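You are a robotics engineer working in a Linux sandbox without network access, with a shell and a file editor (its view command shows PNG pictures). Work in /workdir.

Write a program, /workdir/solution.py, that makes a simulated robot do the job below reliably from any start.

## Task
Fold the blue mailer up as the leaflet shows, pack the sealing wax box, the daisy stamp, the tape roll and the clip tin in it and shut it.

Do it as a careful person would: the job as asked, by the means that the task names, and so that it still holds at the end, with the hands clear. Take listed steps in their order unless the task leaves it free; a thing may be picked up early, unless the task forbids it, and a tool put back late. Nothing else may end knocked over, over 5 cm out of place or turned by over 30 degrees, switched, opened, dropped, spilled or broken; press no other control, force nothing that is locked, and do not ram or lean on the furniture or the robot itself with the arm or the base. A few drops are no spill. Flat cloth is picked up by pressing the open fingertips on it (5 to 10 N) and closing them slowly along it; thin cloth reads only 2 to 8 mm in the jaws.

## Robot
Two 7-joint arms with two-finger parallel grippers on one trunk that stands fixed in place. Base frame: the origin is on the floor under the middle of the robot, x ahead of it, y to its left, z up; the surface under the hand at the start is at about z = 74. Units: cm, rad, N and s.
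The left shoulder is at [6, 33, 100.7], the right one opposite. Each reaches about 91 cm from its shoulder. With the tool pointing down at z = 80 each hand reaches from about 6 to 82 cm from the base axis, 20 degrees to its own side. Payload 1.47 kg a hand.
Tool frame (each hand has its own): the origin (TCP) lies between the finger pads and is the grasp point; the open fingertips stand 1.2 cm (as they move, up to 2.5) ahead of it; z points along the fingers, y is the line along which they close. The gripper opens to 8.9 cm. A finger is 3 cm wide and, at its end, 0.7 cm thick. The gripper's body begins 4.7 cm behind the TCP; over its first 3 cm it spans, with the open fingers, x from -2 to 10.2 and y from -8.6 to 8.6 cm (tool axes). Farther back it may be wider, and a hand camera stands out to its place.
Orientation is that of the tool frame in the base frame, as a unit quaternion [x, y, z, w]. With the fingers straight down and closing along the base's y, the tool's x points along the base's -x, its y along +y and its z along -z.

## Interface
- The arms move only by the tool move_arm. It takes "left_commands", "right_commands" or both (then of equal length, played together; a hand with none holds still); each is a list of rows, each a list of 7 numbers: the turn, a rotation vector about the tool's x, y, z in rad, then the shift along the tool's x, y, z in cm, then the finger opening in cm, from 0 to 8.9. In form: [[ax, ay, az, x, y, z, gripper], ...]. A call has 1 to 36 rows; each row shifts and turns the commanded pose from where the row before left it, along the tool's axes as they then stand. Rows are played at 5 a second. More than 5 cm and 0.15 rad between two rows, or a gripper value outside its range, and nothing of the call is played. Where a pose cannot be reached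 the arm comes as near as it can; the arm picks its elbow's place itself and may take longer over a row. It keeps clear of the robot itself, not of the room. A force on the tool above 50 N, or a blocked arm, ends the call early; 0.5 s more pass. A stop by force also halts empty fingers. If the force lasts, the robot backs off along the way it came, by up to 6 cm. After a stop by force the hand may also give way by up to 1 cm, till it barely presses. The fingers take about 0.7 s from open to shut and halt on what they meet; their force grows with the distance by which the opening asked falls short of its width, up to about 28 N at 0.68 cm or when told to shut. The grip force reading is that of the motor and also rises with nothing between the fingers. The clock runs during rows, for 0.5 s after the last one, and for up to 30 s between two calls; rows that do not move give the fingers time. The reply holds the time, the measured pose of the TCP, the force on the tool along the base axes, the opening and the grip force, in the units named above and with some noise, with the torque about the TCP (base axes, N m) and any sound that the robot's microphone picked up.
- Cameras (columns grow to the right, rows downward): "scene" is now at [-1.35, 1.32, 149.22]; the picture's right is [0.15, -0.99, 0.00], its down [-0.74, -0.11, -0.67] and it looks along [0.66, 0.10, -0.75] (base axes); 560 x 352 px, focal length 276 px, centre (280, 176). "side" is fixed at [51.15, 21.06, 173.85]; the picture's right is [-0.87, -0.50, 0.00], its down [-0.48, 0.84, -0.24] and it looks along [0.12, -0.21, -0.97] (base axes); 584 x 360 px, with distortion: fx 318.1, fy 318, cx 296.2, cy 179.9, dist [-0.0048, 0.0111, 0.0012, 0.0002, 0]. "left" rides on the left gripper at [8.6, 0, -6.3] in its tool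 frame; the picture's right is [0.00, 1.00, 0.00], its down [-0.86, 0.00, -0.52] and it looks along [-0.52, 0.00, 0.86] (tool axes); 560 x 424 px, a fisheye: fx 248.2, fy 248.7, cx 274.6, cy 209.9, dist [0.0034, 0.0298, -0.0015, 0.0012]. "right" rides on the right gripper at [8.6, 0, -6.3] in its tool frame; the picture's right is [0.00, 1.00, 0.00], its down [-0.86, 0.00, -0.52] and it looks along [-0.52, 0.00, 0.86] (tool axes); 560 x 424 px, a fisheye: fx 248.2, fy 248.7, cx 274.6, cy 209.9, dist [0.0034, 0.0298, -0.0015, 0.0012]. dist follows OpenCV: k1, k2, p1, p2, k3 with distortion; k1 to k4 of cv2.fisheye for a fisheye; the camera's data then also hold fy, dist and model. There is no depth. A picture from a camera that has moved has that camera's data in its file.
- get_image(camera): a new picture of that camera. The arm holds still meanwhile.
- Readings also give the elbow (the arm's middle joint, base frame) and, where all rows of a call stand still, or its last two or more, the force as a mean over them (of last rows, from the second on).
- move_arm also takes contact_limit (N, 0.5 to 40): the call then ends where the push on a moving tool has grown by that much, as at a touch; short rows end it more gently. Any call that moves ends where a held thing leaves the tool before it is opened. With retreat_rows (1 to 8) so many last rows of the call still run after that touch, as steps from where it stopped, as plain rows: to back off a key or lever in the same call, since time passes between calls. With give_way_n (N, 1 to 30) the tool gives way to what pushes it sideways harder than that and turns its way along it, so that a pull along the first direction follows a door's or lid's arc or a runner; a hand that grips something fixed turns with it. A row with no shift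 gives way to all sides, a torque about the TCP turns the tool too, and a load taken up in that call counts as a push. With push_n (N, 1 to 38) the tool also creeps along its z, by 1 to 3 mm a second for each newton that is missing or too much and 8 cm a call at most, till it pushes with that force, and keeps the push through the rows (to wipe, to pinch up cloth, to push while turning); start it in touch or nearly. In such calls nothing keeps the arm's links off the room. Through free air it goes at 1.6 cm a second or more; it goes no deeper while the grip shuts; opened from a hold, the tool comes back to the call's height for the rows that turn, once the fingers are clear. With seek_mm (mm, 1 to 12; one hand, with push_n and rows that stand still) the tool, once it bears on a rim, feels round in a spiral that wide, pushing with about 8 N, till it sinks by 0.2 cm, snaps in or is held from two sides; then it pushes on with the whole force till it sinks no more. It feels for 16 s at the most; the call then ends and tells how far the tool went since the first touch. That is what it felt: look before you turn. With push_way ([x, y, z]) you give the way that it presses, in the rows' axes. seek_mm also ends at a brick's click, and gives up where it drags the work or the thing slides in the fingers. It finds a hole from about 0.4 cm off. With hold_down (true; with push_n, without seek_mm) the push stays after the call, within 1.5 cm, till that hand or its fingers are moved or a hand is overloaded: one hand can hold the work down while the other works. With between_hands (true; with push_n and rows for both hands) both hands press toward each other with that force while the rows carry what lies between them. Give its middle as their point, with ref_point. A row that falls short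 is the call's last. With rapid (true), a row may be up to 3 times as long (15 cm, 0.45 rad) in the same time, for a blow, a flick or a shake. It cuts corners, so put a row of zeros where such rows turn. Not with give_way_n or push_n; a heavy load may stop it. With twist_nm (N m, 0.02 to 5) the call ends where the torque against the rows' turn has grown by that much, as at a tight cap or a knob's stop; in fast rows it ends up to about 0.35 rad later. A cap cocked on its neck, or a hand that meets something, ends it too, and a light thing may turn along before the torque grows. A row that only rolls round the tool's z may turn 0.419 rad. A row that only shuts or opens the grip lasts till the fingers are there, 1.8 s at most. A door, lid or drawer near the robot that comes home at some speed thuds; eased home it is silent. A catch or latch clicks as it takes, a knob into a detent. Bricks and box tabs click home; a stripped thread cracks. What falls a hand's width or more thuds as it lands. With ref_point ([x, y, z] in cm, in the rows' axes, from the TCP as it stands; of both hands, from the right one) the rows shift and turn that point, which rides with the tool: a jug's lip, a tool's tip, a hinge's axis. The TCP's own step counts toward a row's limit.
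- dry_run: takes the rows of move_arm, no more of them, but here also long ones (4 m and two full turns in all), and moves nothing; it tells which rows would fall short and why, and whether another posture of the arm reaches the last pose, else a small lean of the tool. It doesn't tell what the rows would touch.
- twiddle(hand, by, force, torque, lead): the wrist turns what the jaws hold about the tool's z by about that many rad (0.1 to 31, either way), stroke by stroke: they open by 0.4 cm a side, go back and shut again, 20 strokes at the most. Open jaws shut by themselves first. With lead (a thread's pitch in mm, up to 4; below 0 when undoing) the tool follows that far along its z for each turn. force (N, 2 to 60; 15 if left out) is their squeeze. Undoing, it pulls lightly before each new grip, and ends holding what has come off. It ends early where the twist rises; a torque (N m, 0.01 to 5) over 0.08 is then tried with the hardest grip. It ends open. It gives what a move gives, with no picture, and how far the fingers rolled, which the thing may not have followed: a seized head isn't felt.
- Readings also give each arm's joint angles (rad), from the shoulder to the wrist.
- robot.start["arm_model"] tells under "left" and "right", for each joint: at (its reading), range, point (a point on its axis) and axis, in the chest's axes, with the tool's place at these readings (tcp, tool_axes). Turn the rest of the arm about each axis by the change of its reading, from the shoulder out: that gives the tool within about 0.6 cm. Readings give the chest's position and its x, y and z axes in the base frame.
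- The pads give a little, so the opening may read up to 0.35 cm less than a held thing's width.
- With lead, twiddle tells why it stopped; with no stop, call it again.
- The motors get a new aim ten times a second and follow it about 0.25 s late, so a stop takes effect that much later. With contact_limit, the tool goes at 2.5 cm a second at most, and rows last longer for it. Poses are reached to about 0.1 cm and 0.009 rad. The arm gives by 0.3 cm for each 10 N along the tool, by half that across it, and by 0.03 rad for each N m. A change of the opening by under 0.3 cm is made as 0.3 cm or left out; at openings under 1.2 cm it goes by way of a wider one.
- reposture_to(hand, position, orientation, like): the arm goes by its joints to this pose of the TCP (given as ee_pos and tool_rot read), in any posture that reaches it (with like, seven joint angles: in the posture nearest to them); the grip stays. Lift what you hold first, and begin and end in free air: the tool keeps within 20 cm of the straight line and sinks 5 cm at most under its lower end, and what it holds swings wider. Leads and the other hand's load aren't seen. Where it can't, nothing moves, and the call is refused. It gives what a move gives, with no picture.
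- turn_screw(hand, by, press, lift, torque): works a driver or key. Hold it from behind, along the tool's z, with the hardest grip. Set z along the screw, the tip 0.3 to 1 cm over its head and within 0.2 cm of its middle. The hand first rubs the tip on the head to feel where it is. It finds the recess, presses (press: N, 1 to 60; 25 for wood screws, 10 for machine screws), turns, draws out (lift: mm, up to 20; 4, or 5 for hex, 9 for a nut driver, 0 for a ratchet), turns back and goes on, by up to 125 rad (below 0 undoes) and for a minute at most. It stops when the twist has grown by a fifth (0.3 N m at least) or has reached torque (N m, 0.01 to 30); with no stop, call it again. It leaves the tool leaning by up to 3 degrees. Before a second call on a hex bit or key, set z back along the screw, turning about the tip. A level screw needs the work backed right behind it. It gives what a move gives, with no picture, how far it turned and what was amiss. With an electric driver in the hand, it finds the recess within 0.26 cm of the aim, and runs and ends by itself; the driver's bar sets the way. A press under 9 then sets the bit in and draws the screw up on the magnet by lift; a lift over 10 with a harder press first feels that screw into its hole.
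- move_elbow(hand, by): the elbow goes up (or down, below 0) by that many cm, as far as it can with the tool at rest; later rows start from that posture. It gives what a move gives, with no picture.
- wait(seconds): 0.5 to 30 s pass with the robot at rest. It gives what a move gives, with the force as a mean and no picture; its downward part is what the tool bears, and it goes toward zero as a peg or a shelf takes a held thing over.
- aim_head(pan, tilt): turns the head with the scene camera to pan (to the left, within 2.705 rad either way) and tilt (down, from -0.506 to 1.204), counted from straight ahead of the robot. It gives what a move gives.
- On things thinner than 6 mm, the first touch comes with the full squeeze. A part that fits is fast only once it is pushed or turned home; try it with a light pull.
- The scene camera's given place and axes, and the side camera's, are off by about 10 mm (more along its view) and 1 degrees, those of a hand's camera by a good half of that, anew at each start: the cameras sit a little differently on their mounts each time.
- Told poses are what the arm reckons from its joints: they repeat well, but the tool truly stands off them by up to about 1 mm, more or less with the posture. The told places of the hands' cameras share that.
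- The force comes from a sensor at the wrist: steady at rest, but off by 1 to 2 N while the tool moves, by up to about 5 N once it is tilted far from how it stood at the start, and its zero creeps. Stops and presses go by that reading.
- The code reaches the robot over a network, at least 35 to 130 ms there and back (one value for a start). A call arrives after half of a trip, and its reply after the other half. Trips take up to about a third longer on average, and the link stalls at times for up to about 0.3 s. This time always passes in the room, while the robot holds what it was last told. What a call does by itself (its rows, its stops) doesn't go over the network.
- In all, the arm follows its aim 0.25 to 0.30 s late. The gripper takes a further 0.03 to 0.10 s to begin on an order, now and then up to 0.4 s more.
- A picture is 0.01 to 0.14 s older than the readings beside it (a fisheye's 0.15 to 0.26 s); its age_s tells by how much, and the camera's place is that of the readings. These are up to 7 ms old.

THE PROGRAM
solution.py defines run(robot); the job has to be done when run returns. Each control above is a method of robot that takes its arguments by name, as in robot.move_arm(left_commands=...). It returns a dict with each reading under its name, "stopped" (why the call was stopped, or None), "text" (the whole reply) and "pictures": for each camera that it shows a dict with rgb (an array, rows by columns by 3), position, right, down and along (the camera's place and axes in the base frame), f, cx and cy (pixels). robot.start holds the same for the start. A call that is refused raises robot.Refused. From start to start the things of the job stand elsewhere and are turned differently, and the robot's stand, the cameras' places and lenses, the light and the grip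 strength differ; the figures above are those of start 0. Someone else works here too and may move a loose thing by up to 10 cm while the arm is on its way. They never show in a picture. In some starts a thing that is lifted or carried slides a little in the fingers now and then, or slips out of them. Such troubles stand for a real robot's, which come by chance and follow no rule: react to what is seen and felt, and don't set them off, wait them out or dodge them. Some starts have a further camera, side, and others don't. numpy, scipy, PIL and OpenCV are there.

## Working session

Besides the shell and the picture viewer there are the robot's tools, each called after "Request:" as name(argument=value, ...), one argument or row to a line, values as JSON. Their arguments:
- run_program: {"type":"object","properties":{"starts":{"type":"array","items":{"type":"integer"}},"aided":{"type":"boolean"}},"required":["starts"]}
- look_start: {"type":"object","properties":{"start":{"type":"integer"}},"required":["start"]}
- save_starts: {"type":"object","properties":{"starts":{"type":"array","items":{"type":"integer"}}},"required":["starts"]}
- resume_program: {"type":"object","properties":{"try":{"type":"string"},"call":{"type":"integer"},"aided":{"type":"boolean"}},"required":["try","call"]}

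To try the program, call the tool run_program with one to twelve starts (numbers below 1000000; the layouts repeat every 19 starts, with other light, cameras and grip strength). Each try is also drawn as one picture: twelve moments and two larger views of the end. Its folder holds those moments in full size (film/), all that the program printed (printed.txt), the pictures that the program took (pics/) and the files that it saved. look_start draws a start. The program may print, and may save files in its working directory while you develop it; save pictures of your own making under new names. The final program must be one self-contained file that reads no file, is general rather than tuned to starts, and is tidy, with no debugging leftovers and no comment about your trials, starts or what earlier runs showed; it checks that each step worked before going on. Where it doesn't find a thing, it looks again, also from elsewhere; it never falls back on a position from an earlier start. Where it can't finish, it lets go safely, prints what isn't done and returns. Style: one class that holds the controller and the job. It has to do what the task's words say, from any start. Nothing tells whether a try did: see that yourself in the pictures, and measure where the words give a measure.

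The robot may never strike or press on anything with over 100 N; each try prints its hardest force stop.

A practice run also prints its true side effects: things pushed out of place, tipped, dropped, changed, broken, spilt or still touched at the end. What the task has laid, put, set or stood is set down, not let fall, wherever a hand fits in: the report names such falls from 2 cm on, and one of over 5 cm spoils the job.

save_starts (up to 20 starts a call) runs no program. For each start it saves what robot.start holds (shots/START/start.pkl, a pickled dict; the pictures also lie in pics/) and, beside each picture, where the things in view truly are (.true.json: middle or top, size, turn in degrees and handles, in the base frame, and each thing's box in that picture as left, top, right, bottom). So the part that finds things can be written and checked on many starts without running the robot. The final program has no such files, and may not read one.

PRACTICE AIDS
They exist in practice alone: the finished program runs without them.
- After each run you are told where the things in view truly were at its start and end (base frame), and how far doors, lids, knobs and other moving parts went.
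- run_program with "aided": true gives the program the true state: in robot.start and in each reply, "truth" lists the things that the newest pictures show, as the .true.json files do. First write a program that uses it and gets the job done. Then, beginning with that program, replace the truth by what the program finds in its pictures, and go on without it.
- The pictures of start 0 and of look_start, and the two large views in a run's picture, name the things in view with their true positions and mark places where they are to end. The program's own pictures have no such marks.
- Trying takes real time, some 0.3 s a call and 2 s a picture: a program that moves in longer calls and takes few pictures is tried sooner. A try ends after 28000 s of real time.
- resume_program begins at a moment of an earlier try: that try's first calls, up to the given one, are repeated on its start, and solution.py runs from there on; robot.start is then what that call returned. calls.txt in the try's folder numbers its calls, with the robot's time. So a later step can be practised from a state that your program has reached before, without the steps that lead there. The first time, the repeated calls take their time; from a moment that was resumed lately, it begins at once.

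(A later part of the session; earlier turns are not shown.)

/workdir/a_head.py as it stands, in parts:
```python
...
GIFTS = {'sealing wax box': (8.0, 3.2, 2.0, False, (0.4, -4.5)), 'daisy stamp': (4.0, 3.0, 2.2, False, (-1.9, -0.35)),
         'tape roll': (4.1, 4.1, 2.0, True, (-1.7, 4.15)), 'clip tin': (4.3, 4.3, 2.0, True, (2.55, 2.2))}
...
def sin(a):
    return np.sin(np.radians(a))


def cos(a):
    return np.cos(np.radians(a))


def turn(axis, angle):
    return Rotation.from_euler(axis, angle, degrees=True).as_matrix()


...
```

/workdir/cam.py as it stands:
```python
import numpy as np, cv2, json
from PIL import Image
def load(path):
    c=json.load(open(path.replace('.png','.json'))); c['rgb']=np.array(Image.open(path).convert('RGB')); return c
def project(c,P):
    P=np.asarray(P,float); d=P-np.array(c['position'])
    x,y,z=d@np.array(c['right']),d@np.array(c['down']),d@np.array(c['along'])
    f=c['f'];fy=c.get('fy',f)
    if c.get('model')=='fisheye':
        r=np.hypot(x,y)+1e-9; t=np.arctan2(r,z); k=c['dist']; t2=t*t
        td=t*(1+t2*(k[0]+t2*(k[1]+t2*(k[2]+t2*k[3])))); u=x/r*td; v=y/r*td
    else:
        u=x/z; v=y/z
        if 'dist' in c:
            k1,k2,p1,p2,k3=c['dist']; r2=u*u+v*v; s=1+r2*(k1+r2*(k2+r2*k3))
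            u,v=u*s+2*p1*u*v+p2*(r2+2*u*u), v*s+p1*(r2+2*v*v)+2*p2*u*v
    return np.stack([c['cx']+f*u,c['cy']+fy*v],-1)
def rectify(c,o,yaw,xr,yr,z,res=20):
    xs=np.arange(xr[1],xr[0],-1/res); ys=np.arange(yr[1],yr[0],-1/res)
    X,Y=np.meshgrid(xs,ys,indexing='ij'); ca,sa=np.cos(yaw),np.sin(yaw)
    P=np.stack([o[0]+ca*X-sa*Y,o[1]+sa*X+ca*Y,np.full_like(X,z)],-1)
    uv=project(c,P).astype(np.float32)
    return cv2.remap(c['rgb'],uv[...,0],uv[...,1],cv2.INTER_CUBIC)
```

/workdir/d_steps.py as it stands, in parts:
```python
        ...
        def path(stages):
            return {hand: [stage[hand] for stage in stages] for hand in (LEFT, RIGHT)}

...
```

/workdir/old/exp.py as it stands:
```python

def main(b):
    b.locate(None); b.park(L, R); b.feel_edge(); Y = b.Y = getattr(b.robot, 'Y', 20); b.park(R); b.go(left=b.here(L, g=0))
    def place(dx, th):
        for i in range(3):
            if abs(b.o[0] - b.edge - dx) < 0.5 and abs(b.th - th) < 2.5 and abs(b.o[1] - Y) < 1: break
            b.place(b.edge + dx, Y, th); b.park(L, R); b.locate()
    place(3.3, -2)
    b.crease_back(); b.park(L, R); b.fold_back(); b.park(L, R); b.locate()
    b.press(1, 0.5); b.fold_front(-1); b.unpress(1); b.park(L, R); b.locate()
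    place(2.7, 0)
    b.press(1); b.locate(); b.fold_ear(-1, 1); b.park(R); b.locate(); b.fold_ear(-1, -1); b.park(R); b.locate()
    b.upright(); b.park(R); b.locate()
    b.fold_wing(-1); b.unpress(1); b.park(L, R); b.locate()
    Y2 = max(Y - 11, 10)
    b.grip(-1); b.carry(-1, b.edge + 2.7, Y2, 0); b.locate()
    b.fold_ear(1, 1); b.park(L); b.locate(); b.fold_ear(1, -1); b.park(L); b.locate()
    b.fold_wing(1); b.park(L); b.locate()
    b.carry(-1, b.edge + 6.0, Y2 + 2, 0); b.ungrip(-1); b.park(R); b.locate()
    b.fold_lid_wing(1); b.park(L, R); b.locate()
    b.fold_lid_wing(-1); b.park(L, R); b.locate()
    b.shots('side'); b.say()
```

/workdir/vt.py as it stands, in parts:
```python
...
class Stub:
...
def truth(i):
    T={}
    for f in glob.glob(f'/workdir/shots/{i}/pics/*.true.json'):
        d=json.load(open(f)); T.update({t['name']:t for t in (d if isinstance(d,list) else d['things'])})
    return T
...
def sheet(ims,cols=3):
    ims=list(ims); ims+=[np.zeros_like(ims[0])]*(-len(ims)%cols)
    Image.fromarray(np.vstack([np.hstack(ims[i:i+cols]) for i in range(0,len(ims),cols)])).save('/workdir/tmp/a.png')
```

```bash
cd /workdir && cat e_pack.py f_shut.py dev.py exp.py
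```

```text
    # ---- Packing

    def transfer(self, name, top, heading, tilt):
        """The stretches of the way on which a gift is taken, carried round the lid and put into the mailer."""
        _, width, height, _, (u, v) = GIFTS[name]
        attitude, inside = lean(heading + 180, tilt, heading), lean(0, np.clip(tilt, 0, 16), 180)
        grasp = top - (0, 0, 1.05) - tool_axes(attitude)[:, 2] * fingertip(width)
        lies = self.frame.T @ (grasp - self.origin)
        lane = min(lies[1], -29 if lies[0] > -2 else -22)

        def take(up, gap, aside=0):
            return grasp + self.frame @ (0, aside, up), attitude, gap

        def put(u, v, up, gap):
            return *self.at((u, v, height - 0.87 + up), inside, width)[:2], gap

        return {'reach': [take(12, width + 2.4), take(0, width + 2.4)],
                'lift': [take(3.5, 0), take(3.5, 0, lane - lies[1]), put(-2, lane, 4, 0)],
                'bring': [put(-2, -15.5, 7, 0), put(u, v, 7, 0), put(u, v, 1.6, 0)], 'lower': [put(u, v, -0.3, 0)],
                'leave': [put(u, v, 0, width + 0.5), put(u, v, 7, width + 0.5), put(-4, -22, 16, width + 0.5)]}

    def plan_transfer(self, name, top, along):
        """Picks the grasp that keeps the gripper clear of the lid and the arm at ease."""
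        headings = np.arange(90, 226, 45) if GIFTS[name][3] else along % 180 + np.array([-180, 0, 180])
        plans = []
        for tilt in (12, 24) if GIFTS[name][3] else (12, 3, 24, -10):
            for heading in headings:
                way = self.transfer(name, top, heading, tilt)
                near = self.subdivide([way['reach'] + way['lift']], 2, 0.2)[0]
                clear = self.clearance(np.array([w[0] for w in near]), np.array([tool_axes(w[1]) for w in near]), near[0][2]).min()
                if clear > 0.5:
                    postures, cost = self.postures(RIGHT, sum(way.values(), []))
                    plans.append((cost + max(0, 2.5 - clear) + abs(tilt - 12) / 24 + abs(heading - 180) / 360, heading, tilt, postures, clear, self.plan_note))
            if plans and min(plan[0] for plan in plans) < 2.5:
                break
        self.best = min(plans, key=lambda plan: plan[0]) if plans else None
        if not plans or min(plan[0] for plan in plans) > 8:
            raise Unfinished(f'there is no way to take the {name}')
        return min(plans, key=lambda plan: plan[0])[1:4]

    def pack(self, name):
        """Takes a gift from where it lies and sets it down in the mailer."""
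        top, along = self.find_gift(name)
        heading, tilt, postures = self.plan_transfer(name, top, along)
        way = self.transfer(name, top, heading, tilt)
        self.plan_note = self.best[5]; log('plan', self.best[:3], self.best[4])
        self.reposture(RIGHT, way['reach'][0], postures)
        self.move(RIGHT, way['reach'][:1] + way['reach'], step=2.5)
        self.move(RIGHT, [self.here(RIGHT, gap=0)] * 4)
        self.move(RIGHT, way['lift'] + way['bring'], step=2.5)
        self.move(RIGHT, way['lower'], step=0.25, contact_limit=3)
        self.move(RIGHT, [self.here(RIGHT, gap=way['leave'][0][2])] * 3 + way['leave'][1:], step=2.5)

    # ---- Shutting

    def on_tuck(self, lid, tuck, tilt, edge=False, off=0):
        """The right fingertips against the tuck flap's outside or end-on against its edge, at these angles of lid and flap."""
        place, way = on_panel({'back': 90, 'lid': lid, 'tuck': tuck}, 'tuck', 26.9 if edge else 25.4, 0)
        attitude = lean(10, tilt, 190)
        spot = 0 if edge else -1.5 if lid + tuck - 90 > tilt - 8 else 1.5
        return self.at(place - off * tool_axes(attitude)[:, 2], attitude, 0, (spot, 0, 0))

    def shut(self):
        """Brings the lid down, bends the tuck flap over the front wall, guides it in behind it and presses the lid home."""
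        def ridge(u, up=0):
            return self.at((5.69 + u, 0.7 * up, 5.78 + up), lean(-102, 35, 58), 0, (0, -0.45, 0))

        def top(z):
            return self.touch((-3.6, 0, z), lean(10, 12, 190))

        start = self.angles['lid'] - 6
        down = [self.on_tuck(start, 0, 8, off=8)] + [self.on_tuck(lid, 0, 15) for lid in np.linspace(start, 87, 7)]
        bend = [self.on_tuck(88, 15, 20), self.on_tuck(88, 30, 45), self.on_tuck(87, 48, 55)]
        back = [self.on_tuck(88, 20, 45, off=1), self.on_tuck(70, 20, 55, True, 2), self.on_tuck(59, 22, 55, True, 1.5)]
        knee = [self.on_tuck(*angles, 55, True) for angles in ((58, 22), (54, 45), (51, 65), (49, 85), (49, 98))]
        swing = [self.on_tuck(*angles) for angles in ((49, 106, 45), (54, 106, 30), (60, 105, 15), (66.5, 103, 8))]
        press = [self.on_tuck(66.5, 82, 8), self.on_tuck(67, 75, 8, off=8), top(14), top(10)]
        self.ready(RIGHT, down + bend + back + knee + swing + press + [top(5), top(20)])
        self.move(RIGHT, down, step=1.5)
        self.angles['lid'] = 88
        self.ready(LEFT, [ridge(2, 12), ridge(2), ridge(0), ridge(2, 12)])
        self.move(LEFT, [ridge(2, 1), ridge(1.2)])
        self.move(LEFT, [ridge(-0.3)], step=0.4)
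        for waypoint in bend + back + knee + swing + press:
            self.move(RIGHT, [waypoint], step=0.6)
        self.move(RIGHT, [top(5)], step=0.3, contact_limit=7)
        self.move(RIGHT, [top(8), top(20)], step=1.5)
        self.move(LEFT, [ridge(2, 1), ridge(2, 12)], step=2)
        self.rest(LEFT, RIGHT)


import sys, pickle, time, base64
np.set_printoptions(precision=2, suppress=True, linewidth=200)
L, R = LEFT, RIGHT
LOG = open('log.txt', 'w')
def log(*a): print(*a, file=LOG, flush=True)
fmt = lambda v: '[' + ' '.join(f'{x:.1f}' for x in v) + ']'
class Dev(MailerJob):
    def __init__(self, robot):
        self.n = 0; self.T = {}; self.old = {}
        self.resumed = 'arm_model' not in robot.start or robot.start['clock'] > 1
        if 'arm_model' not in robot.start: robot.start['arm_model'] = ARM_MODEL
        super().__init__(robot); self.keep(robot.start)
    def keep(self, r):
        for t in r.get('truth', []) or []: self.T[t['name']] = t
    def who(self):
        f = sys._getframe(2)
        while f.f_code.co_name in ('move', 'move_both', 'reposture', 'ready', 'rest', 'call', 'pic'): f = f.f_back
        return f.f_code.co_name
    def tip(self, h):
        M = Rotation.from_quat(self.reading[h + '_tool_rot']).as_matrix()
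        p = np.array(self.reading[h + '_ee_pos']) + M[:, 2] * fingertip(self.reading[h + '_finger_gap'])
        return self.frame.T @ (p - self.origin)
    def call(self, name, **kw):
        try: r = super().call(name, **kw)
        except self.robot.Refused as e:
            log('REFUSED', name, str(e)[:200]); raise
        self.n += 1; self.keep(r)
        if name == 'reposture_to':
            h = kw['hand']; d = np.abs(np.array(r[h + '_joint angles']) - kw['like']).max()
            if list(kw['like']) != list(REST[h][2]): log(f"#{self.n} {self.who()} ready {h[0]} {fmt(kw['like'])} off {d:.1f} cost {fmt(self.plan_note)}", r['stopped'] or '')
            elif d > .3 or r['stopped']: log(f'#{self.n} rest {h} off {d:.1f}', r['stopped'])
        if name in ('move_arm', 'wait'):
            self.say(self.who() if name == 'move_arm' else 'wait', [h for h in (L, R) if h + '_commands' in kw])
            extra = [l for l in r['text'].split('\n') if not l.startswith(('clock', 'left_', 'right_', 'chest', 'head pan', 'hardest', 'stops so', 'truth')) and 'joints allow' not in l]
            if extra: log('   !!', ' / '.join(extra)[:260], [fmt(r[h + '_joint angles']) for h in (L, R) if 'short' in r['text']])
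        return r
    def say(self, tag='', hands=(L, R)):
        r = self.reading
        s = ' '.join(f"{h[0].upper()}{fmt(self.tip(h))} F{fmt(self.frame.T @ np.array(r[h + '_wrist_force']))}" + (f" g{r[h + '_finger_gap']}" if r[h + '_finger_gap'] > .05 else '') for h in hands)
        now = {t['name'][12:]: t['now'] for t in r.get('truth', []) if 'now' in t}
        ch = {k: v for k, v in now.items() if abs(v - self.old.get(k, 0)) > 1.4}; self.old.update(ch)
        ang = ', '.join(f"{k} {v:.0f}" for k, v in ch.items()).replace('left ', 'L').replace('right ', 'R').replace(' wall', '')
        m = [t for t in r.get('truth', []) if t['name'] == 'blue mailer']
        ms = f"{fmt(self.frame.T @ (np.array(m[0]['centre']) - self.origin))} y{(m[0]['yaw'] + 90 - self.heading + 180) % 360 - 180:.0f} t{m[0]['tilt']}" if m else ''
        log(f"#{self.n} {tag}: {s} | {ms} {ang}")
    def pic(self, *cams):
        for c in cams: r = self.call('get_image', camera=c)
        return r
    def find_gift(self, name):
        self.pic('scene'); t = self.T[name]; log('gift', name, t['centre'], t['yaw'], t['tilt'])
        return np.array([*t['centre'][:2], t['foot_top_z'][1]]), t['yaw']
    def gifts(self):
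        self.pic('side', 'right')
        log('gifts', [(n[:5], fmt(self.frame.T @ (self.T[n]['centre'] - self.origin)), round(self.T[n]['yaw'] - self.heading), self.T[n]['tilt']) for n in GIFTS])
    def pivots(self):
        self.pic('side')
        for n, t in self.T.items():
            if 'pivot' in t: log(n, self.frame.T @ (t['pivot'] - self.origin), self.frame.T @ (t['centre'] - self.origin), t['now'], t['shut_open'], [self.frame.T @ (h - self.origin) for h in t.get('handles', [])])
    def locate(self, cam='scene'):
        if cam: self.pic(cam)
        m = self.T['blue mailer']
        self.set_frame(m['centre'], (m['yaw'] + 90 + 90) % 360 - 90)
        log(f'#{self.n} locate', self.origin, self.heading, 'tilt', m['tilt'], 'clock', self.reading['clock'])

SKIP = ('robot', 'reading', 'arms', 'resumed')
def run(robot):
    b = Dev(robot); first = None
    assert b.resumed == bool(STATE)
    if b.resumed:
        first, state = pickle.loads(base64.b64decode(STATE)); vars(b).update(state); b.keep(robot.start)
    try:
        for name, step in stages(b):
            if first and name != first: continue
            first = None
            if 'fake' not in vars(robot): open(f'state_{name}.txt', 'wb').write(base64.b64encode(pickle.dumps((name, {k: v for k, v in vars(b).items() if k not in SKIP}))))
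            log(f'== {name} after call {b.n}'); step()
    except Unfinished as e: log('STOP', e); b.say('STOP'); b.pic('scene', 'left', 'right')

def stages(b):
    def begin():
        b.locate(None); b.move_both({h: [b.here(h, gap=0)] for h in (L, R)}); b.rest(L, R); b.feel_edge()
        T = b.T.get('gift tray'); b.Y = vars(b.robot).get('Y', 20)
        if T:
            c, s = abs(cos(T['yaw'])), abs(sin(T['yaw'])); b.Y = max(12, T['centre'][1] + (T['size'][0] * s + T['size'][1] * c) / 2 + 24)
        b.left_bound = max(b.Y + 45, 55); log('edge', b.edge, 'Y', b.Y)
        for i in range(3):
            if abs(b.origin[0] - b.edge - 3.3) < 0.5 and abs(b.heading + 7) < 3 and abs(b.origin[1] - b.Y) < 1: break
            b.slide(b.edge + 3.3, b.Y, -8); b.locate()
    def back(): b.crease_back(); b.fold_back(); b.locate()
    def pull(least):
        for i in range(3):
            log('overhang', b.overhang(-1))
            if b.overhang(-1) > least: break
            b.turn_to_edge(); b.locate()
    def front():
        above = [b.pin(-2.4, 16), b.pin(0.6, 7), b.pin(1.6, 0.8)]
        b.ready(L, above + above[::-1]); b.move(L, above); b.pin_floor(1.6)
        b.fold_front(); b.locate(); b.move(L, [b.here(L, (0, 0, 1.5))], step=0.5); b.pin_floor(0); b.locate()
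    def right_ears(): b.fold_ear(-1, 'back'); b.locate(); b.fold_ear(-1, 'front'); b.locate(); pull(2.4)
    def square(): b.square_walls(); b.locate(); pull(2.0)
    def right_wall():
        b.raise_right_side(); b.roll_over(-1); b.grip_side(-1); b.move(L, [b.here(L, d) for d in ((0, 0, 2.5), (-1, 0, 9), (-4, 0, 19))]); b.rest(L); b.locate()
    def left_ears():
        b.carry(-1, max(52, b.edge + 2.5), b.Y - 11, 0); b.locate()
        b.fold_ear(1, 'back'); b.locate(); b.fold_ear(1, 'front'); b.locate()
    def left_wall():
        b.carry(-1, max(b.edge + 6.2, 56), b.Y - 11, 0); b.locate()
        b.raise_left_side(); b.roll_over(1); b.release_side(1); b.locate()
        b.carry(-1, b.edge + 5.5, min(b.Y - 5, max(b.Y - 10, 15)), 0); b.release_side(-1); b.locate()
    def pack():
        for n in GIFTS: b.pack(n); b.locate(); b.gifts()
        b.rest(R)
    def wings():
        b.fold_lid_wing(1); b.locate(); b.fold_lid_wing(-1); b.locate()
    def shut():
        b.pic('side'); b.angles['lid'] = b.T['blue mailer lid']['now']; b.lower_lid(); b.locate()
    def tuck():
        b.pic('side'); b.angles['lid'] = b.T['blue mailer lid']['now']; b.pivots(); b.shut(); b.locate(); b.pic('side', 'right'); b.say(); b.gifts()
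    return [(f.__name__, f) for f in (begin, back, front, right_ears, square, right_wall, left_ears, left_wall, pack, wings, shut, tuck)]
```

```bash
cd /workdir; cat vt.py; cat lg; cat tmp/t1.py
```

```text
"""offline vision stub"""
import sys,pickle,json,glob,time,os
sys.path.insert(0,'/workdir')
import cam
from PIL import Image
exec(''.join(open('/workdir/'+f).read() for f in ('a_head.py','b_motion.py','c_vision.py','d_steps.py','e_pack.py','f_shut.py')))
np.set_printoptions(precision=2,suppress=True,linewidth=200)
class Stub:
    def __init__(s,i=0): s.start=pickle.load(open(f'/workdir/shots/{i}/start.pkl','rb')); s.pics=dict(s.start['pictures'])
    def get_image(s,camera): return {'pictures':{camera:s.pics[camera]}}
def truth(i):
    T={}
    for f in glob.glob(f'/workdir/shots/{i}/pics/*.true.json'):
        d=json.load(open(f)); T.update({t['name']:t for t in (d if isinstance(d,list) else d['things'])})
    return T
def loadpic(f):
    c=cam.load(f); return {k:(np.array(v) if isinstance(v,list) else v) for k,v in c.items()}
def overlay(b,v,zoom=1,crop=True,size=(560,424)):
    im=(255*(v['rgb']/255)**.7).astype(np.uint8); im[~v['open']]//=2
    px=b.project(v,b.rims()[0])[0]
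    lo,hi=px.min(0)-12,px.max(0)+12
    z=min(size[0]/(hi-lo)[0],size[1]/(hi-lo)[1]) if crop else 1
    if not crop: lo=np.zeros(2)
    im=cv2.warpAffine(im,np.array([[z,0,-z*lo[0]],[0,z,-z*lo[1]]]),size,flags=cv2.INTER_CUBIC)
    for rim in np.split(np.rint(16*(px-lo)*z).astype(np.int32),np.cumsum(RIM_SIZES)[:-1]): cv2.polylines(im,[rim],True,(255,255,0),1,cv2.LINE_AA,4)
    return im
def sheet(ims,cols=3):
    ims=list(ims); ims+=[np.zeros_like(ims[0])]*(-len(ims)%cols)
    Image.fromarray(np.vstack([np.hstack(ims[i:i+cols]) for i in range(0,len(ims),cols)])).save('/workdir/tmp/a.png')
#!/bin/bash
d=$(ls -d /workdir/runs/* | sort | tail -${1:-1}); for x in $d; do echo == $x; cat $x/log.txt; done
import sys; sys.path.insert(0,'/workdir')
from vt import *
r=Stub(0); b=MailerJob(r); views=[b.view(c) for c in ('scene','left','right')]
for f in ('003','007','010','014','018'):
    p=r.pics['left']=loadpic(f'/workdir/runs/016_start0/pics/{f}_left.png')
    A=np.c_[p['right'],p['down'],p['along']]@np.array([[0,1,0],[-.856,0,-.517],[-.517,0,.856]])
    b.reading=dict(b.reading,left_ee_pos=p['position']-A@(8.6,0,-6.3),left_tool_rot=Rotation.from_matrix(A).as_quat())
    views.append(b.view('left'))
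b.set_frame((58.6,23.9),2); t=time.time()
print(b.fit(views,(),('scene','left','right')),time.time()-t,b.origin,b.heading,b.camera_error)
sheet([overlay(b,v,crop=False) for v in views[:6]])
res=40; u=np.arange(29,-13,-1/res); v=np.arange(22,-22,-1/res); U,V=np.meshgrid(u,v,indexing='ij')
acc=0;W=0
for sgn in (1,-1):
  P=np.stack([U,sgn*V,U*0+.14],-1)@b.frame.T+b.origin
  for w in views[1:2]+views[3:]:
    px,sc=b.project(w,P); px=px.astype(np.float32)
    wt=cv2.remap(w['open'].astype(np.float32),px[...,0],px[...,1],1)*(sc/10)**6
    acc=acc+cv2.remap(w['rgb'],px[...,0],px[...,1],cv2.INTER_CUBIC)*wt[...,None]; W=W+wt
im=(255*(acc/(W[...,None]+1e-9)/255)**.7).astype(np.uint8)[:,:22*res].copy()
for n,p in PANELS.items():
    q=np.array(p[3],float); q=np.c_[(22-q[:,1])*res,(29-q[:,0])*res]
    cv2.polylines(im,[(q*16).astype(np.int32)],True,(255,255,0),1,cv2.LINE_AA,4)
Image.fromarray(np.rot90(im).copy()).save('/workdir/tmp/b.png')
```

```bash
cd /workdir && ls runs | tail -20; ls runs/050*; cat runs/050*/log.txt | cut -c1-200 | tail -60; cat dry.py | head -60
```

```text
032_start12
033_start12
034_start12
035_start12
036_start12
037_start12
038_start12
039_start12
040_start12
040_start7
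041_start12
042_start12
043_start12
044_start12
045_start12
046_start12
047_start12
048_start12
049_start12
050_start12
calls.txt
film
film.png
log.txt
pics
printed.txt
solution.py
state_tuck.txt
== tuck after call 192
blue mailer right lid wing [ 2.  -8.3  9.8] [ 0.2 -8.1  8.6] 95.8 [90.0, 0.0] [array([-2. , -7.9,  8.2])]
blue mailer right wall top [ 0.  -9.2  5.8] [ 0.  -8.9  5.8] 90.0 [90.0, 0.0] []
blue mailer tuck flap [-1.7 -0.1 14. ] [-3.4 -0.1 15.9] -0.3 [90.0, 0.0] [array([-4.6, -0.1, 17.2])]
blue mailer right front ear [-5.5 -8.9  3. ] [-3.1 -8.9  2.8] 89.5 [90.0, 0.0] [array([-1.1, -8.9,  2.4])]
blue mailer right outer wall [ 0.  -9.1  0.1] [ 0.  -9.2  3. ] 89.6 [90.0, 0.0] []
blue mailer right inner wall [ 0.  -8.7  5.8] [ 0.  -8.7  3. ] 90.3 [90.0, 0.0] [array([ 0. , -8.7,  1. ])]
blue mailer lid [5.6 0.  5.8] [1.9 0.  9.9] 40.8 [90.0, 0.0] []
blue mailer right back ear [ 5.6 -8.9  3. ] [ 3.1 -8.9  2.8] 89.5 [90.0, 0.0] [array([ 1.2, -8.9,  2.3])]
blue mailer left lid wing [2.  8.2 9.8] [0.2 8.  8.6] 95.7 [90.0, 0.0] [array([-2. ,  7.8,  8.2])]
blue mailer front wall [-5.6 -0.1  0.1] [-5.5 -0.1  2.9] 90.6 [90.0, 0.0] []
blue mailer back wall [5.6 0.  0.1] [5.6 0.  3. ] 90.7 [90.0, 0.0] []
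blue mailer left wall top [0.  9.1 5.8] [0.  8.8 5.8] 87.9 [90.0, 0.0] []
blue mailer left back ear [5.6 8.8 3. ] [3.1 8.8 2.8] 89.5 [90.0, 0.0] [array([1.2, 8.8, 2.3])]
blue mailer left inner wall [0.  8.6 5.8] [0.  8.6 3. ] 92.2 [90.0, 0.0] [array([0. , 8.6, 1. ])]
blue mailer left outer wall [0.  9.  0.1] [0.  9.1 3. ] 89.6 [90.0, 0.0] []
blue mailer left front ear [-9.9  8.9  3. ] [-7.4  9.   2.8] 89.8 [90.0, 0.0] [array([-5.5,  9. ,  2.4])]
#195 shut ready r [0.4 0.6 0.5 1.2 -0.4 1.3 -2.4] off 0.0 cost [0.0 0.0 0.0 0.0 0.0 0.0 0.0 0.3 0.3] 
#196 shut: R[-7.2 0.3 6.9] F[-0.3 0.5 0.4] | [0.0 0.0 0.1] y0 t0 lid 86
#197 shut ready l [-0.3 0.7 0.5 1.3 0.3 1.3 1.0] off 0.0 cost [0.0 0.0 0.0 0.0 0.0 0.0 0.0 0.2 0.2] 
#198 shut: L[7.2 -0.3 5.8] F[0.9 0.9 -0.6] | [0.0 0.0 0.1] y0 t0 
#199 shut: L[5.9 -0.2 6.0] F[2.5 1.8 0.7] | [0.0 -0.1 0.1] y0 t0 
#200 shut: R[-10.0 -0.1 5.0] F[0.3 0.2 2.2] | [-0.1 -0.1 0.1] y0 t0 tuck flap 15, lid 88
#201 shut: R[-7.4 0.3 5.6] F[-3.0 0.4 1.6] | [-0.1 -0.1 0.1] y0 t0 tuck flap 29
#202 shut: R[-6.9 0.4 5.2] F[-2.7 1.1 2.7] | [0.0 -0.1 0.1] y0 t0 tuck flap 46, back 91
#203 shut: R[-8.2 0.2 6.9] F[-0.2 0.6 0.1] | [-0.1 -0.1 0.1] y0 t0 tuck flap 23, lid 83
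#204 shut: R[-11.1 -0.1 10.6] F[-0.2 0.5 -0.3] | [-0.2 -0.1 0.1] y0 t0 lid 56, tuck flap 20
#205 shut: R[-9.8 -0.1 12.9] F[-0.5 0.5 -0.5] | [-0.2 -0.1 0.1] y0 t0 
#206 shut: R[-8.6 0.2 12.4] F[-3.6 -0.5 1.2] | [-0.2 0.0 0.1] y0 t0 tuck flap 38, lid 52
#207 shut: R[-8.3 0.2 11.3] F[-3.5 0.4 0.9] | [-0.2 0.0 0.1] y-1 t0 tuck flap 54, back 90
#208 shut: R[-7.4 0.2 10.3] F[-2.7 1.4 0.4] | [-0.2 0.0 0.1] y0 t0 tuck flap 73, lid 48
#209 shut: R[-6.2 0.2 9.2] F[-2.0 0.4 0.1] | [-0.2 0.0 0.1] y0 t0 tuck flap 93
#210 shut: R[-5.4 0.1 8.4] F[-2.2 0.3 0.0] | [-0.2 0.0 0.1] y0 t0 tuck flap 108
#211 shut: R[-5.2 -0.0 8.4] F[-1.9 1.5 0.2] | [-0.2 -0.1 0.1] y0 t0 tuck flap 114
#212 shut: R[-5.6 -0.1 7.9] F[-1.8 0.7 0.3] | [-0.2 -0.1 0.1] y0 t0 lid 54
#213 shut: R[-6.1 -0.2 7.2] F[-1.7 -0.8 0.2] | [-0.2 -0.1 0.1] y0 t0 lid 60
#214 shut: R[-6.4 -0.1 6.2] F[-1.6 -0.1 0.1] | [-0.2 -0.1 0.1] y0 t0 tuck flap 112, lid 66
#215 shut: R[-7.6 -0.1 6.7] F[-0.1 0.2 -0.3] | [-0.2 -0.1 0.1] y0 t0 tuck flap 103
#216 shut: R[-8.9 -0.4 14.9] F[0.0 0.4 -0.4] | [-0.2 -0.1 0.1] y0 t0 
#217 shut: R[-2.2 0.3 14.3] F[-0.2 0.5 -0.3] | [-0.3 -0.1 0.1] y0 t0 
#218 shut: R[-2.3 0.3 10.4] F[-0.1 0.3 -0.1] | [-0.3 -0.1 0.1] y0 t0 
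#219 shut: R[-2.3 0.3 5.9] F[0.0 0.6 0.7] | [-0.3 -0.1 0.1] y0 t0 lid 92, tuck flap 88
   !! stopped in row 17 (right hand): the force on the tool changed by as much as was asked; the commanded pose now lies on the row's line, as far along as the tool got []
#220 shut: R[-2.4 0.2 20.3] F[-0.1 0.3 -0.2] | [-0.3 -0.1 0.1] y0 t0 
#221 shut: L[8.0 8.2 17.9] F[1.0 0.5 -1.0] | [-0.3 -0.1 0.1] y0 t0 
#224 locate [58.4  8.4 74. ] 0.0 tilt 0 clock 522.7
#226 : L[-16.4 27.6 27.6] F[0.5 -0.2 -0.1] R[-13.4 -16.4 27.6] F[-0.2 0.4 -0.1] | [0.0 0.0 0.1] y0 t0 
gifts [('seali', '[0.3 -4.6 1.2]', -179, 0), ('daisy', '[-2.2 -0.7 1.3]', -179, 0), ('tape ', '[-1.9 4.1 1.2]', 80, 0), ('clip ', '[2.4 2.0 1.2]', 98, 0)]
"""kinematic dry run: python3 dry.py edge Y [grep]"""
import sys,os,pickle,numpy as np,runpy,inspect,time
os.environ['OMP_NUM_THREADS']='1'
from scipy.spatial.transform import Rotation as Rot
from kin import *
A=arms(0)
class Dry:
    class Refused(Exception): pass
    def __init__(s,edge,Y):
        st=pickle.load(open('/workdir/shots/0/start.pkl','rb')); s.fake=1; s.edge=edge; s.Y=Y; s.box=[edge+12,Y+1,12]
        s.q={h:np.array(st[h+'_joint angles']) for h in A}
        s.g={h:8.9 for h in A}; s.cmd={h:A[h].fk(s.q[h])[:2] for h in A}; s.start={**st,**s.reply()}
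    def reply(s):
        r={'stopped':None,'text':'clock click','clock':0,'pictures':{},'truth':[{'name':'blue mailer','centre':[s.box[0],s.box[1],74.1],'yaw':s.box[2]-90,'tilt':0}]}
        for h in A:
            p,M=s.cmd[h]; r.update({h+'_ee_pos':list(p),h+'_tool_rot':list(Rot.from_matrix(M).as_quat()),h+'_wrist_force':[0,0,0],h+'_finger_gap':s.g[h],h+'_gripper_force':0,h+'_joint angles':list(s.q[h])})
        return r
    def move_arm(s,left_commands=None,right_commands=None,**kw):
        st=inspect.stack(0); names=[f.function for f in st]
        for h,rows in (('left',left_commands),('right',right_commands)):
            p,M=s.cmd[h]
            for r in rows or []:
                assert np.linalg.norm(r[:3])<=.15 and np.linalg.norm(r[3:6])<=5
                p=p+M@np.array(r[3:6]); M=M@Rot.from_rotvec(r[:3]).as_matrix(); s.g[h]=r[6]
                s.q[h],e,_=A[h].ik(s.q[h],p,M)
                if e>.3: print('   short',names[3:6],h,round(e,1))
                if 'feel_edge' in names and 'contact_limit' in kw and p[0]>s.edge-1.1: break
            s.cmd[h]=(p,M)
        fr=[f.frame.f_locals for f in st if f.function in('slide','carry') and 'x' in f.frame.f_locals]
        if fr: s.box=[fr[0]['x'],fr[0]['y'],fr[0]['heading']]
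        return s.reply()
    def reposture_to(s,hand,position,orientation,like):
        s.cmd[hand]=(np.array(position,float),Rot.from_quat(orientation).as_matrix()); s.q[hand]=A[hand].ik(like,*s.cmd[hand])[0]
        return s.reply()
    def get_image(s,camera): return {'truth':s.reply()['truth']}
    def wait(s,seconds): return s.reply()
def go(a):
    d=f'/workdir/tmp/dry{a[0]}_{a[1]}'; os.makedirs(d,exist_ok=True); os.chdir(d); runpy.run_path('/workdir/solution.py')['run'](Dry(*a))
    out=[]
    for l in open('log.txt'):
        if ' ready ' in l:
            c=np.array(l.split('cost [')[1].split(']')[0].split(),float)
            if (c[:7].sum()>1.0 or c[7:].max()>1.2) if len(sys.argv)<2 else any(k in l for k in sys.argv[1:]): out.append(f'{a} {l.strip()}')
    return '\n'.join(out)
if __name__=='__main__':
    from multiprocessing import Pool
    print('cost: miss room ease wall inner low other | in out')
    with Pool(2) as P: print('\n'.join(P.map(go,[(47.8,20),(46,12),(46,27),(52,16),(52,27),(49,24)],1)))
```

```bash
cd /workdir && cat > tmp/t2.py <<'EOF'
import sys; sys.path.insert(0,'/workdir')
from vt import *
for i in range(19):
    T=truth(i); t=T['gift tray']; m=T['blue mailer']
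    c,s=abs(cos(t['yaw'])),abs(sin(t['yaw'])); top=t['centre'][1]+(t['size'][0]*s+t['size'][1]*c)/2
    G=np.array([T[n]['centre'] for n in GIFTS]); loc=(G-t['centre'])@turn('z',t['yaw'])
    st=Stub(i).start
    print(i,'tray',t['centre'][:2],round(t['yaw']),t['size'][:2],'T %.1f'%top,'gy %.1f max %.1f'%(G[:,1].mean(),G[:,1].max()),loc[:,:2].round(0).astype(int).tolist(),'blank',m['centre'][:2],round((m['yaw']+180)%360-90),'head',st['head pan, tilt'])
print(set(n for i in range(19) for n in truth(i) if not n.startswith('blue')))
EOF
python3 tmp/t2.py; ls tmp | head -50
```

```text
0 tray [71.8, -14.1] -174 [19.0, 24.0] T -1.2 gy -13.5 max -7.7 [[-4, 4], [4, -6], [-4, -6], [4, 5]] blank [58.6, 23.9] 2 head [0.148, 0.843]
1 tray [63.4, -15.7] -163 [19.0, 24.0] T -1.4 gy -15.1 max -8.8 [[-4, 4], [4, -6], [-4, -6], [4, 5]] blank [59.1, 21.2] 21 head [-0.012, 0.881]
a.png
b.png
c1.py
c2.py
chk.py
dry46_12
dry46_27
dry47.8_20
dry49_24
dry52_16
dry52_27
e.py
g.py
geo.py
k.py
log.txt
pk
r.py
rec.pkl
t1.py
t2.py
top.pyTraceback (most recent call last):
  File "/workdir/tmp/t2.py", line 4, in <module>
    T=truth(i); t=T['gift tray']; m=T['blue mailer']
                  ~^^^^^^^^^^^^^
KeyError: 'gift tray'
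```

```bash
cd /workdir && cat > tmp/t2.py <<'EOF'
import sys; sys.path.insert(0,'/workdir')
from vt import *
for i in range(19):
    T=truth(i); t=T.get('gift tray'); m=T['blue mailer']; st=Stub(i).start
    G=np.array([T[n]['centre'] for n in GIFTS if n in T]).reshape(-1,3)
    s=f"{i} blank {m['centre'][:2]} {round((m['yaw']+180)%360-90)} head {st['head pan, tilt']} n{len(G)}"
    if len(G): s+=' g %.0f %.1f max %.1f'%(G[:,0].mean(),G[:,1].mean(),G[:,1].max())
    if t:
        c,s_=abs(cos(t['yaw'])),abs(sin(t['yaw'])); top=t['centre'][1]+(t['size'][0]*s_+t['size'][1]*c)/2
        loc=(G-t['centre'])@turn('z',t['yaw'])
        s+=f" tray {t['centre'][:2]} {round(t['yaw'])} T {top:.1f} {loc[:,:2].round(0).astype(int).tolist()}"
    print(s)
print(set(n for i in range(19) for n in truth(i) if not n.startswith('blue')))
ims=[cv2.resize(Stub(i).pics['scene']['rgb'],(420,264)) for i in range(19)]
sheet(ims,4)
EOF
python3 tmp/t2.py
```

```text
0 blank [58.6, 23.9] 2 head [0.148, 0.843] n4 g 72 -13.5 max -7.7 tray [71.8, -14.1] -174 T -1.2 [[-4, 4], [4, -6], [-4, -6], [4, 5]]
1 blank [59.1, 21.2] 21 head [-0.012, 0.881] n4 g 63 -15.1 max -8.8 tray [63.4, -15.7] -163 T -1.4 [[-4, 4], [4, -6], [-4, -6], [4, 5]]
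2 blank [61.6, 19.2] 16 head [0.115, 0.885] n4 g 64 -13.6 max -8.5
3 blank [63.6, 20.4] 9 head [-0.014, 0.834] n4 g 68 -13.4 max -9.3 tray [68.4, -13.4] -90 T -3.9 [[-4, 4], [4, -6], [-4, -6], [4, 5]]
4 blank [60.9, 26.5] 33 head [0.07, 0.857] n4 g 64 -14.6 max -9.1
5 blank [62.6, 28.7] 3 head [0.211, 0.838] n4 g 69 -13.0 max -7.4 tray [68.6, -12.4] -7 T 0.7 [[-4, 5], [4, -6], [-4, -6], [4, 5]]
6 blank [58.5, 24.5] 18 head [-0.209, 0.689] n4 g 64 -18.1 max -12.5 tray [63.5, -17.5] 0 T -5.5 [[-4, 4], [4, -6], [-4, -6], [4, 5]]
7 blank [60.6, 13.0] 15 head [-0.127, 0.86] n4 g 66 -26.3 max -21.1 tray [66.4, -26.2] -75 T -13.9 [[-4, 5], [4, -6], [-4, -6], [4, 5]]
8 blank [61.8, 27.5] -5 head [0.202, 0.855] n4 g 67 -11.1 max -6.7
9 blank [61.1, 18.6] -3 head [-0.094, 0.885] n4 g 65 -16.8 max -10.4
10 blank [63.9, 24.8] -3 head [0.213, 0.824] n4 g 63 -10.1 max -6.1 tray [63.8, -10.2] -90 T -0.7 [[-4, 5], [4, -6], [-4, -6], [4, 5]]
11 blank [59.6, 23.1] 1 head [-0.072, 0.888] n4 g 64 -18.0 max -12.6
12 blank [59.0, 17.5] 18 head [0.031, 0.873] n4 g 62 -15.6 max -10.9 tray [61.3, -15.5] 82 T -4.4 [[-4, 4], [4, -6], [-4, -6], [4, 5]]
13 blank [61.1, 18.7] 15 head [-0.065, 0.876] n4 g 62 -22.5 max -16.6
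14 blank [63.0, 30.3] -11 head [0.309, 0.703] n4 g 69 -7.3 max -2.4
15 blank [62.1, 28.7] 10 head [0.262, 0.85] n4 g 71 -10.6 max -5.0 tray [72.0, -10.8] -110 T 2.2 [[-4, 5], [4, -6], [-4, -6], [4, 5]]
16 blank [59.2, 17.1] 18 head [0.01, 0.862] n4 g 67 -16.4 max -12.0 tray [67.4, -16.3] -86 T -6.0 [[-4, 4], [4, -6], [-4, -6], [4, 5]]
17 blank [60.5, 23.2] 30 head [0.175, 0.864] n4 g 62 -12.0 max -5.9 tray [62.1, -12.6] -168 T 1.1 [[-4, 5], [4, -6], [-4, -6], [4, 5]]
18 blank [62.0, 23.6] -3 head [0.117, 0.853] n4 g 65 -8.7 max -3.5 tray [64.1, -8.5] 77 T 3.5 [[-4, 5], [4, -6], [-4, -6], [4, 5]]
{'daisy stamp', 'clip tin', 'sealing wax box', 'tape roll', 'gift tray'}
```

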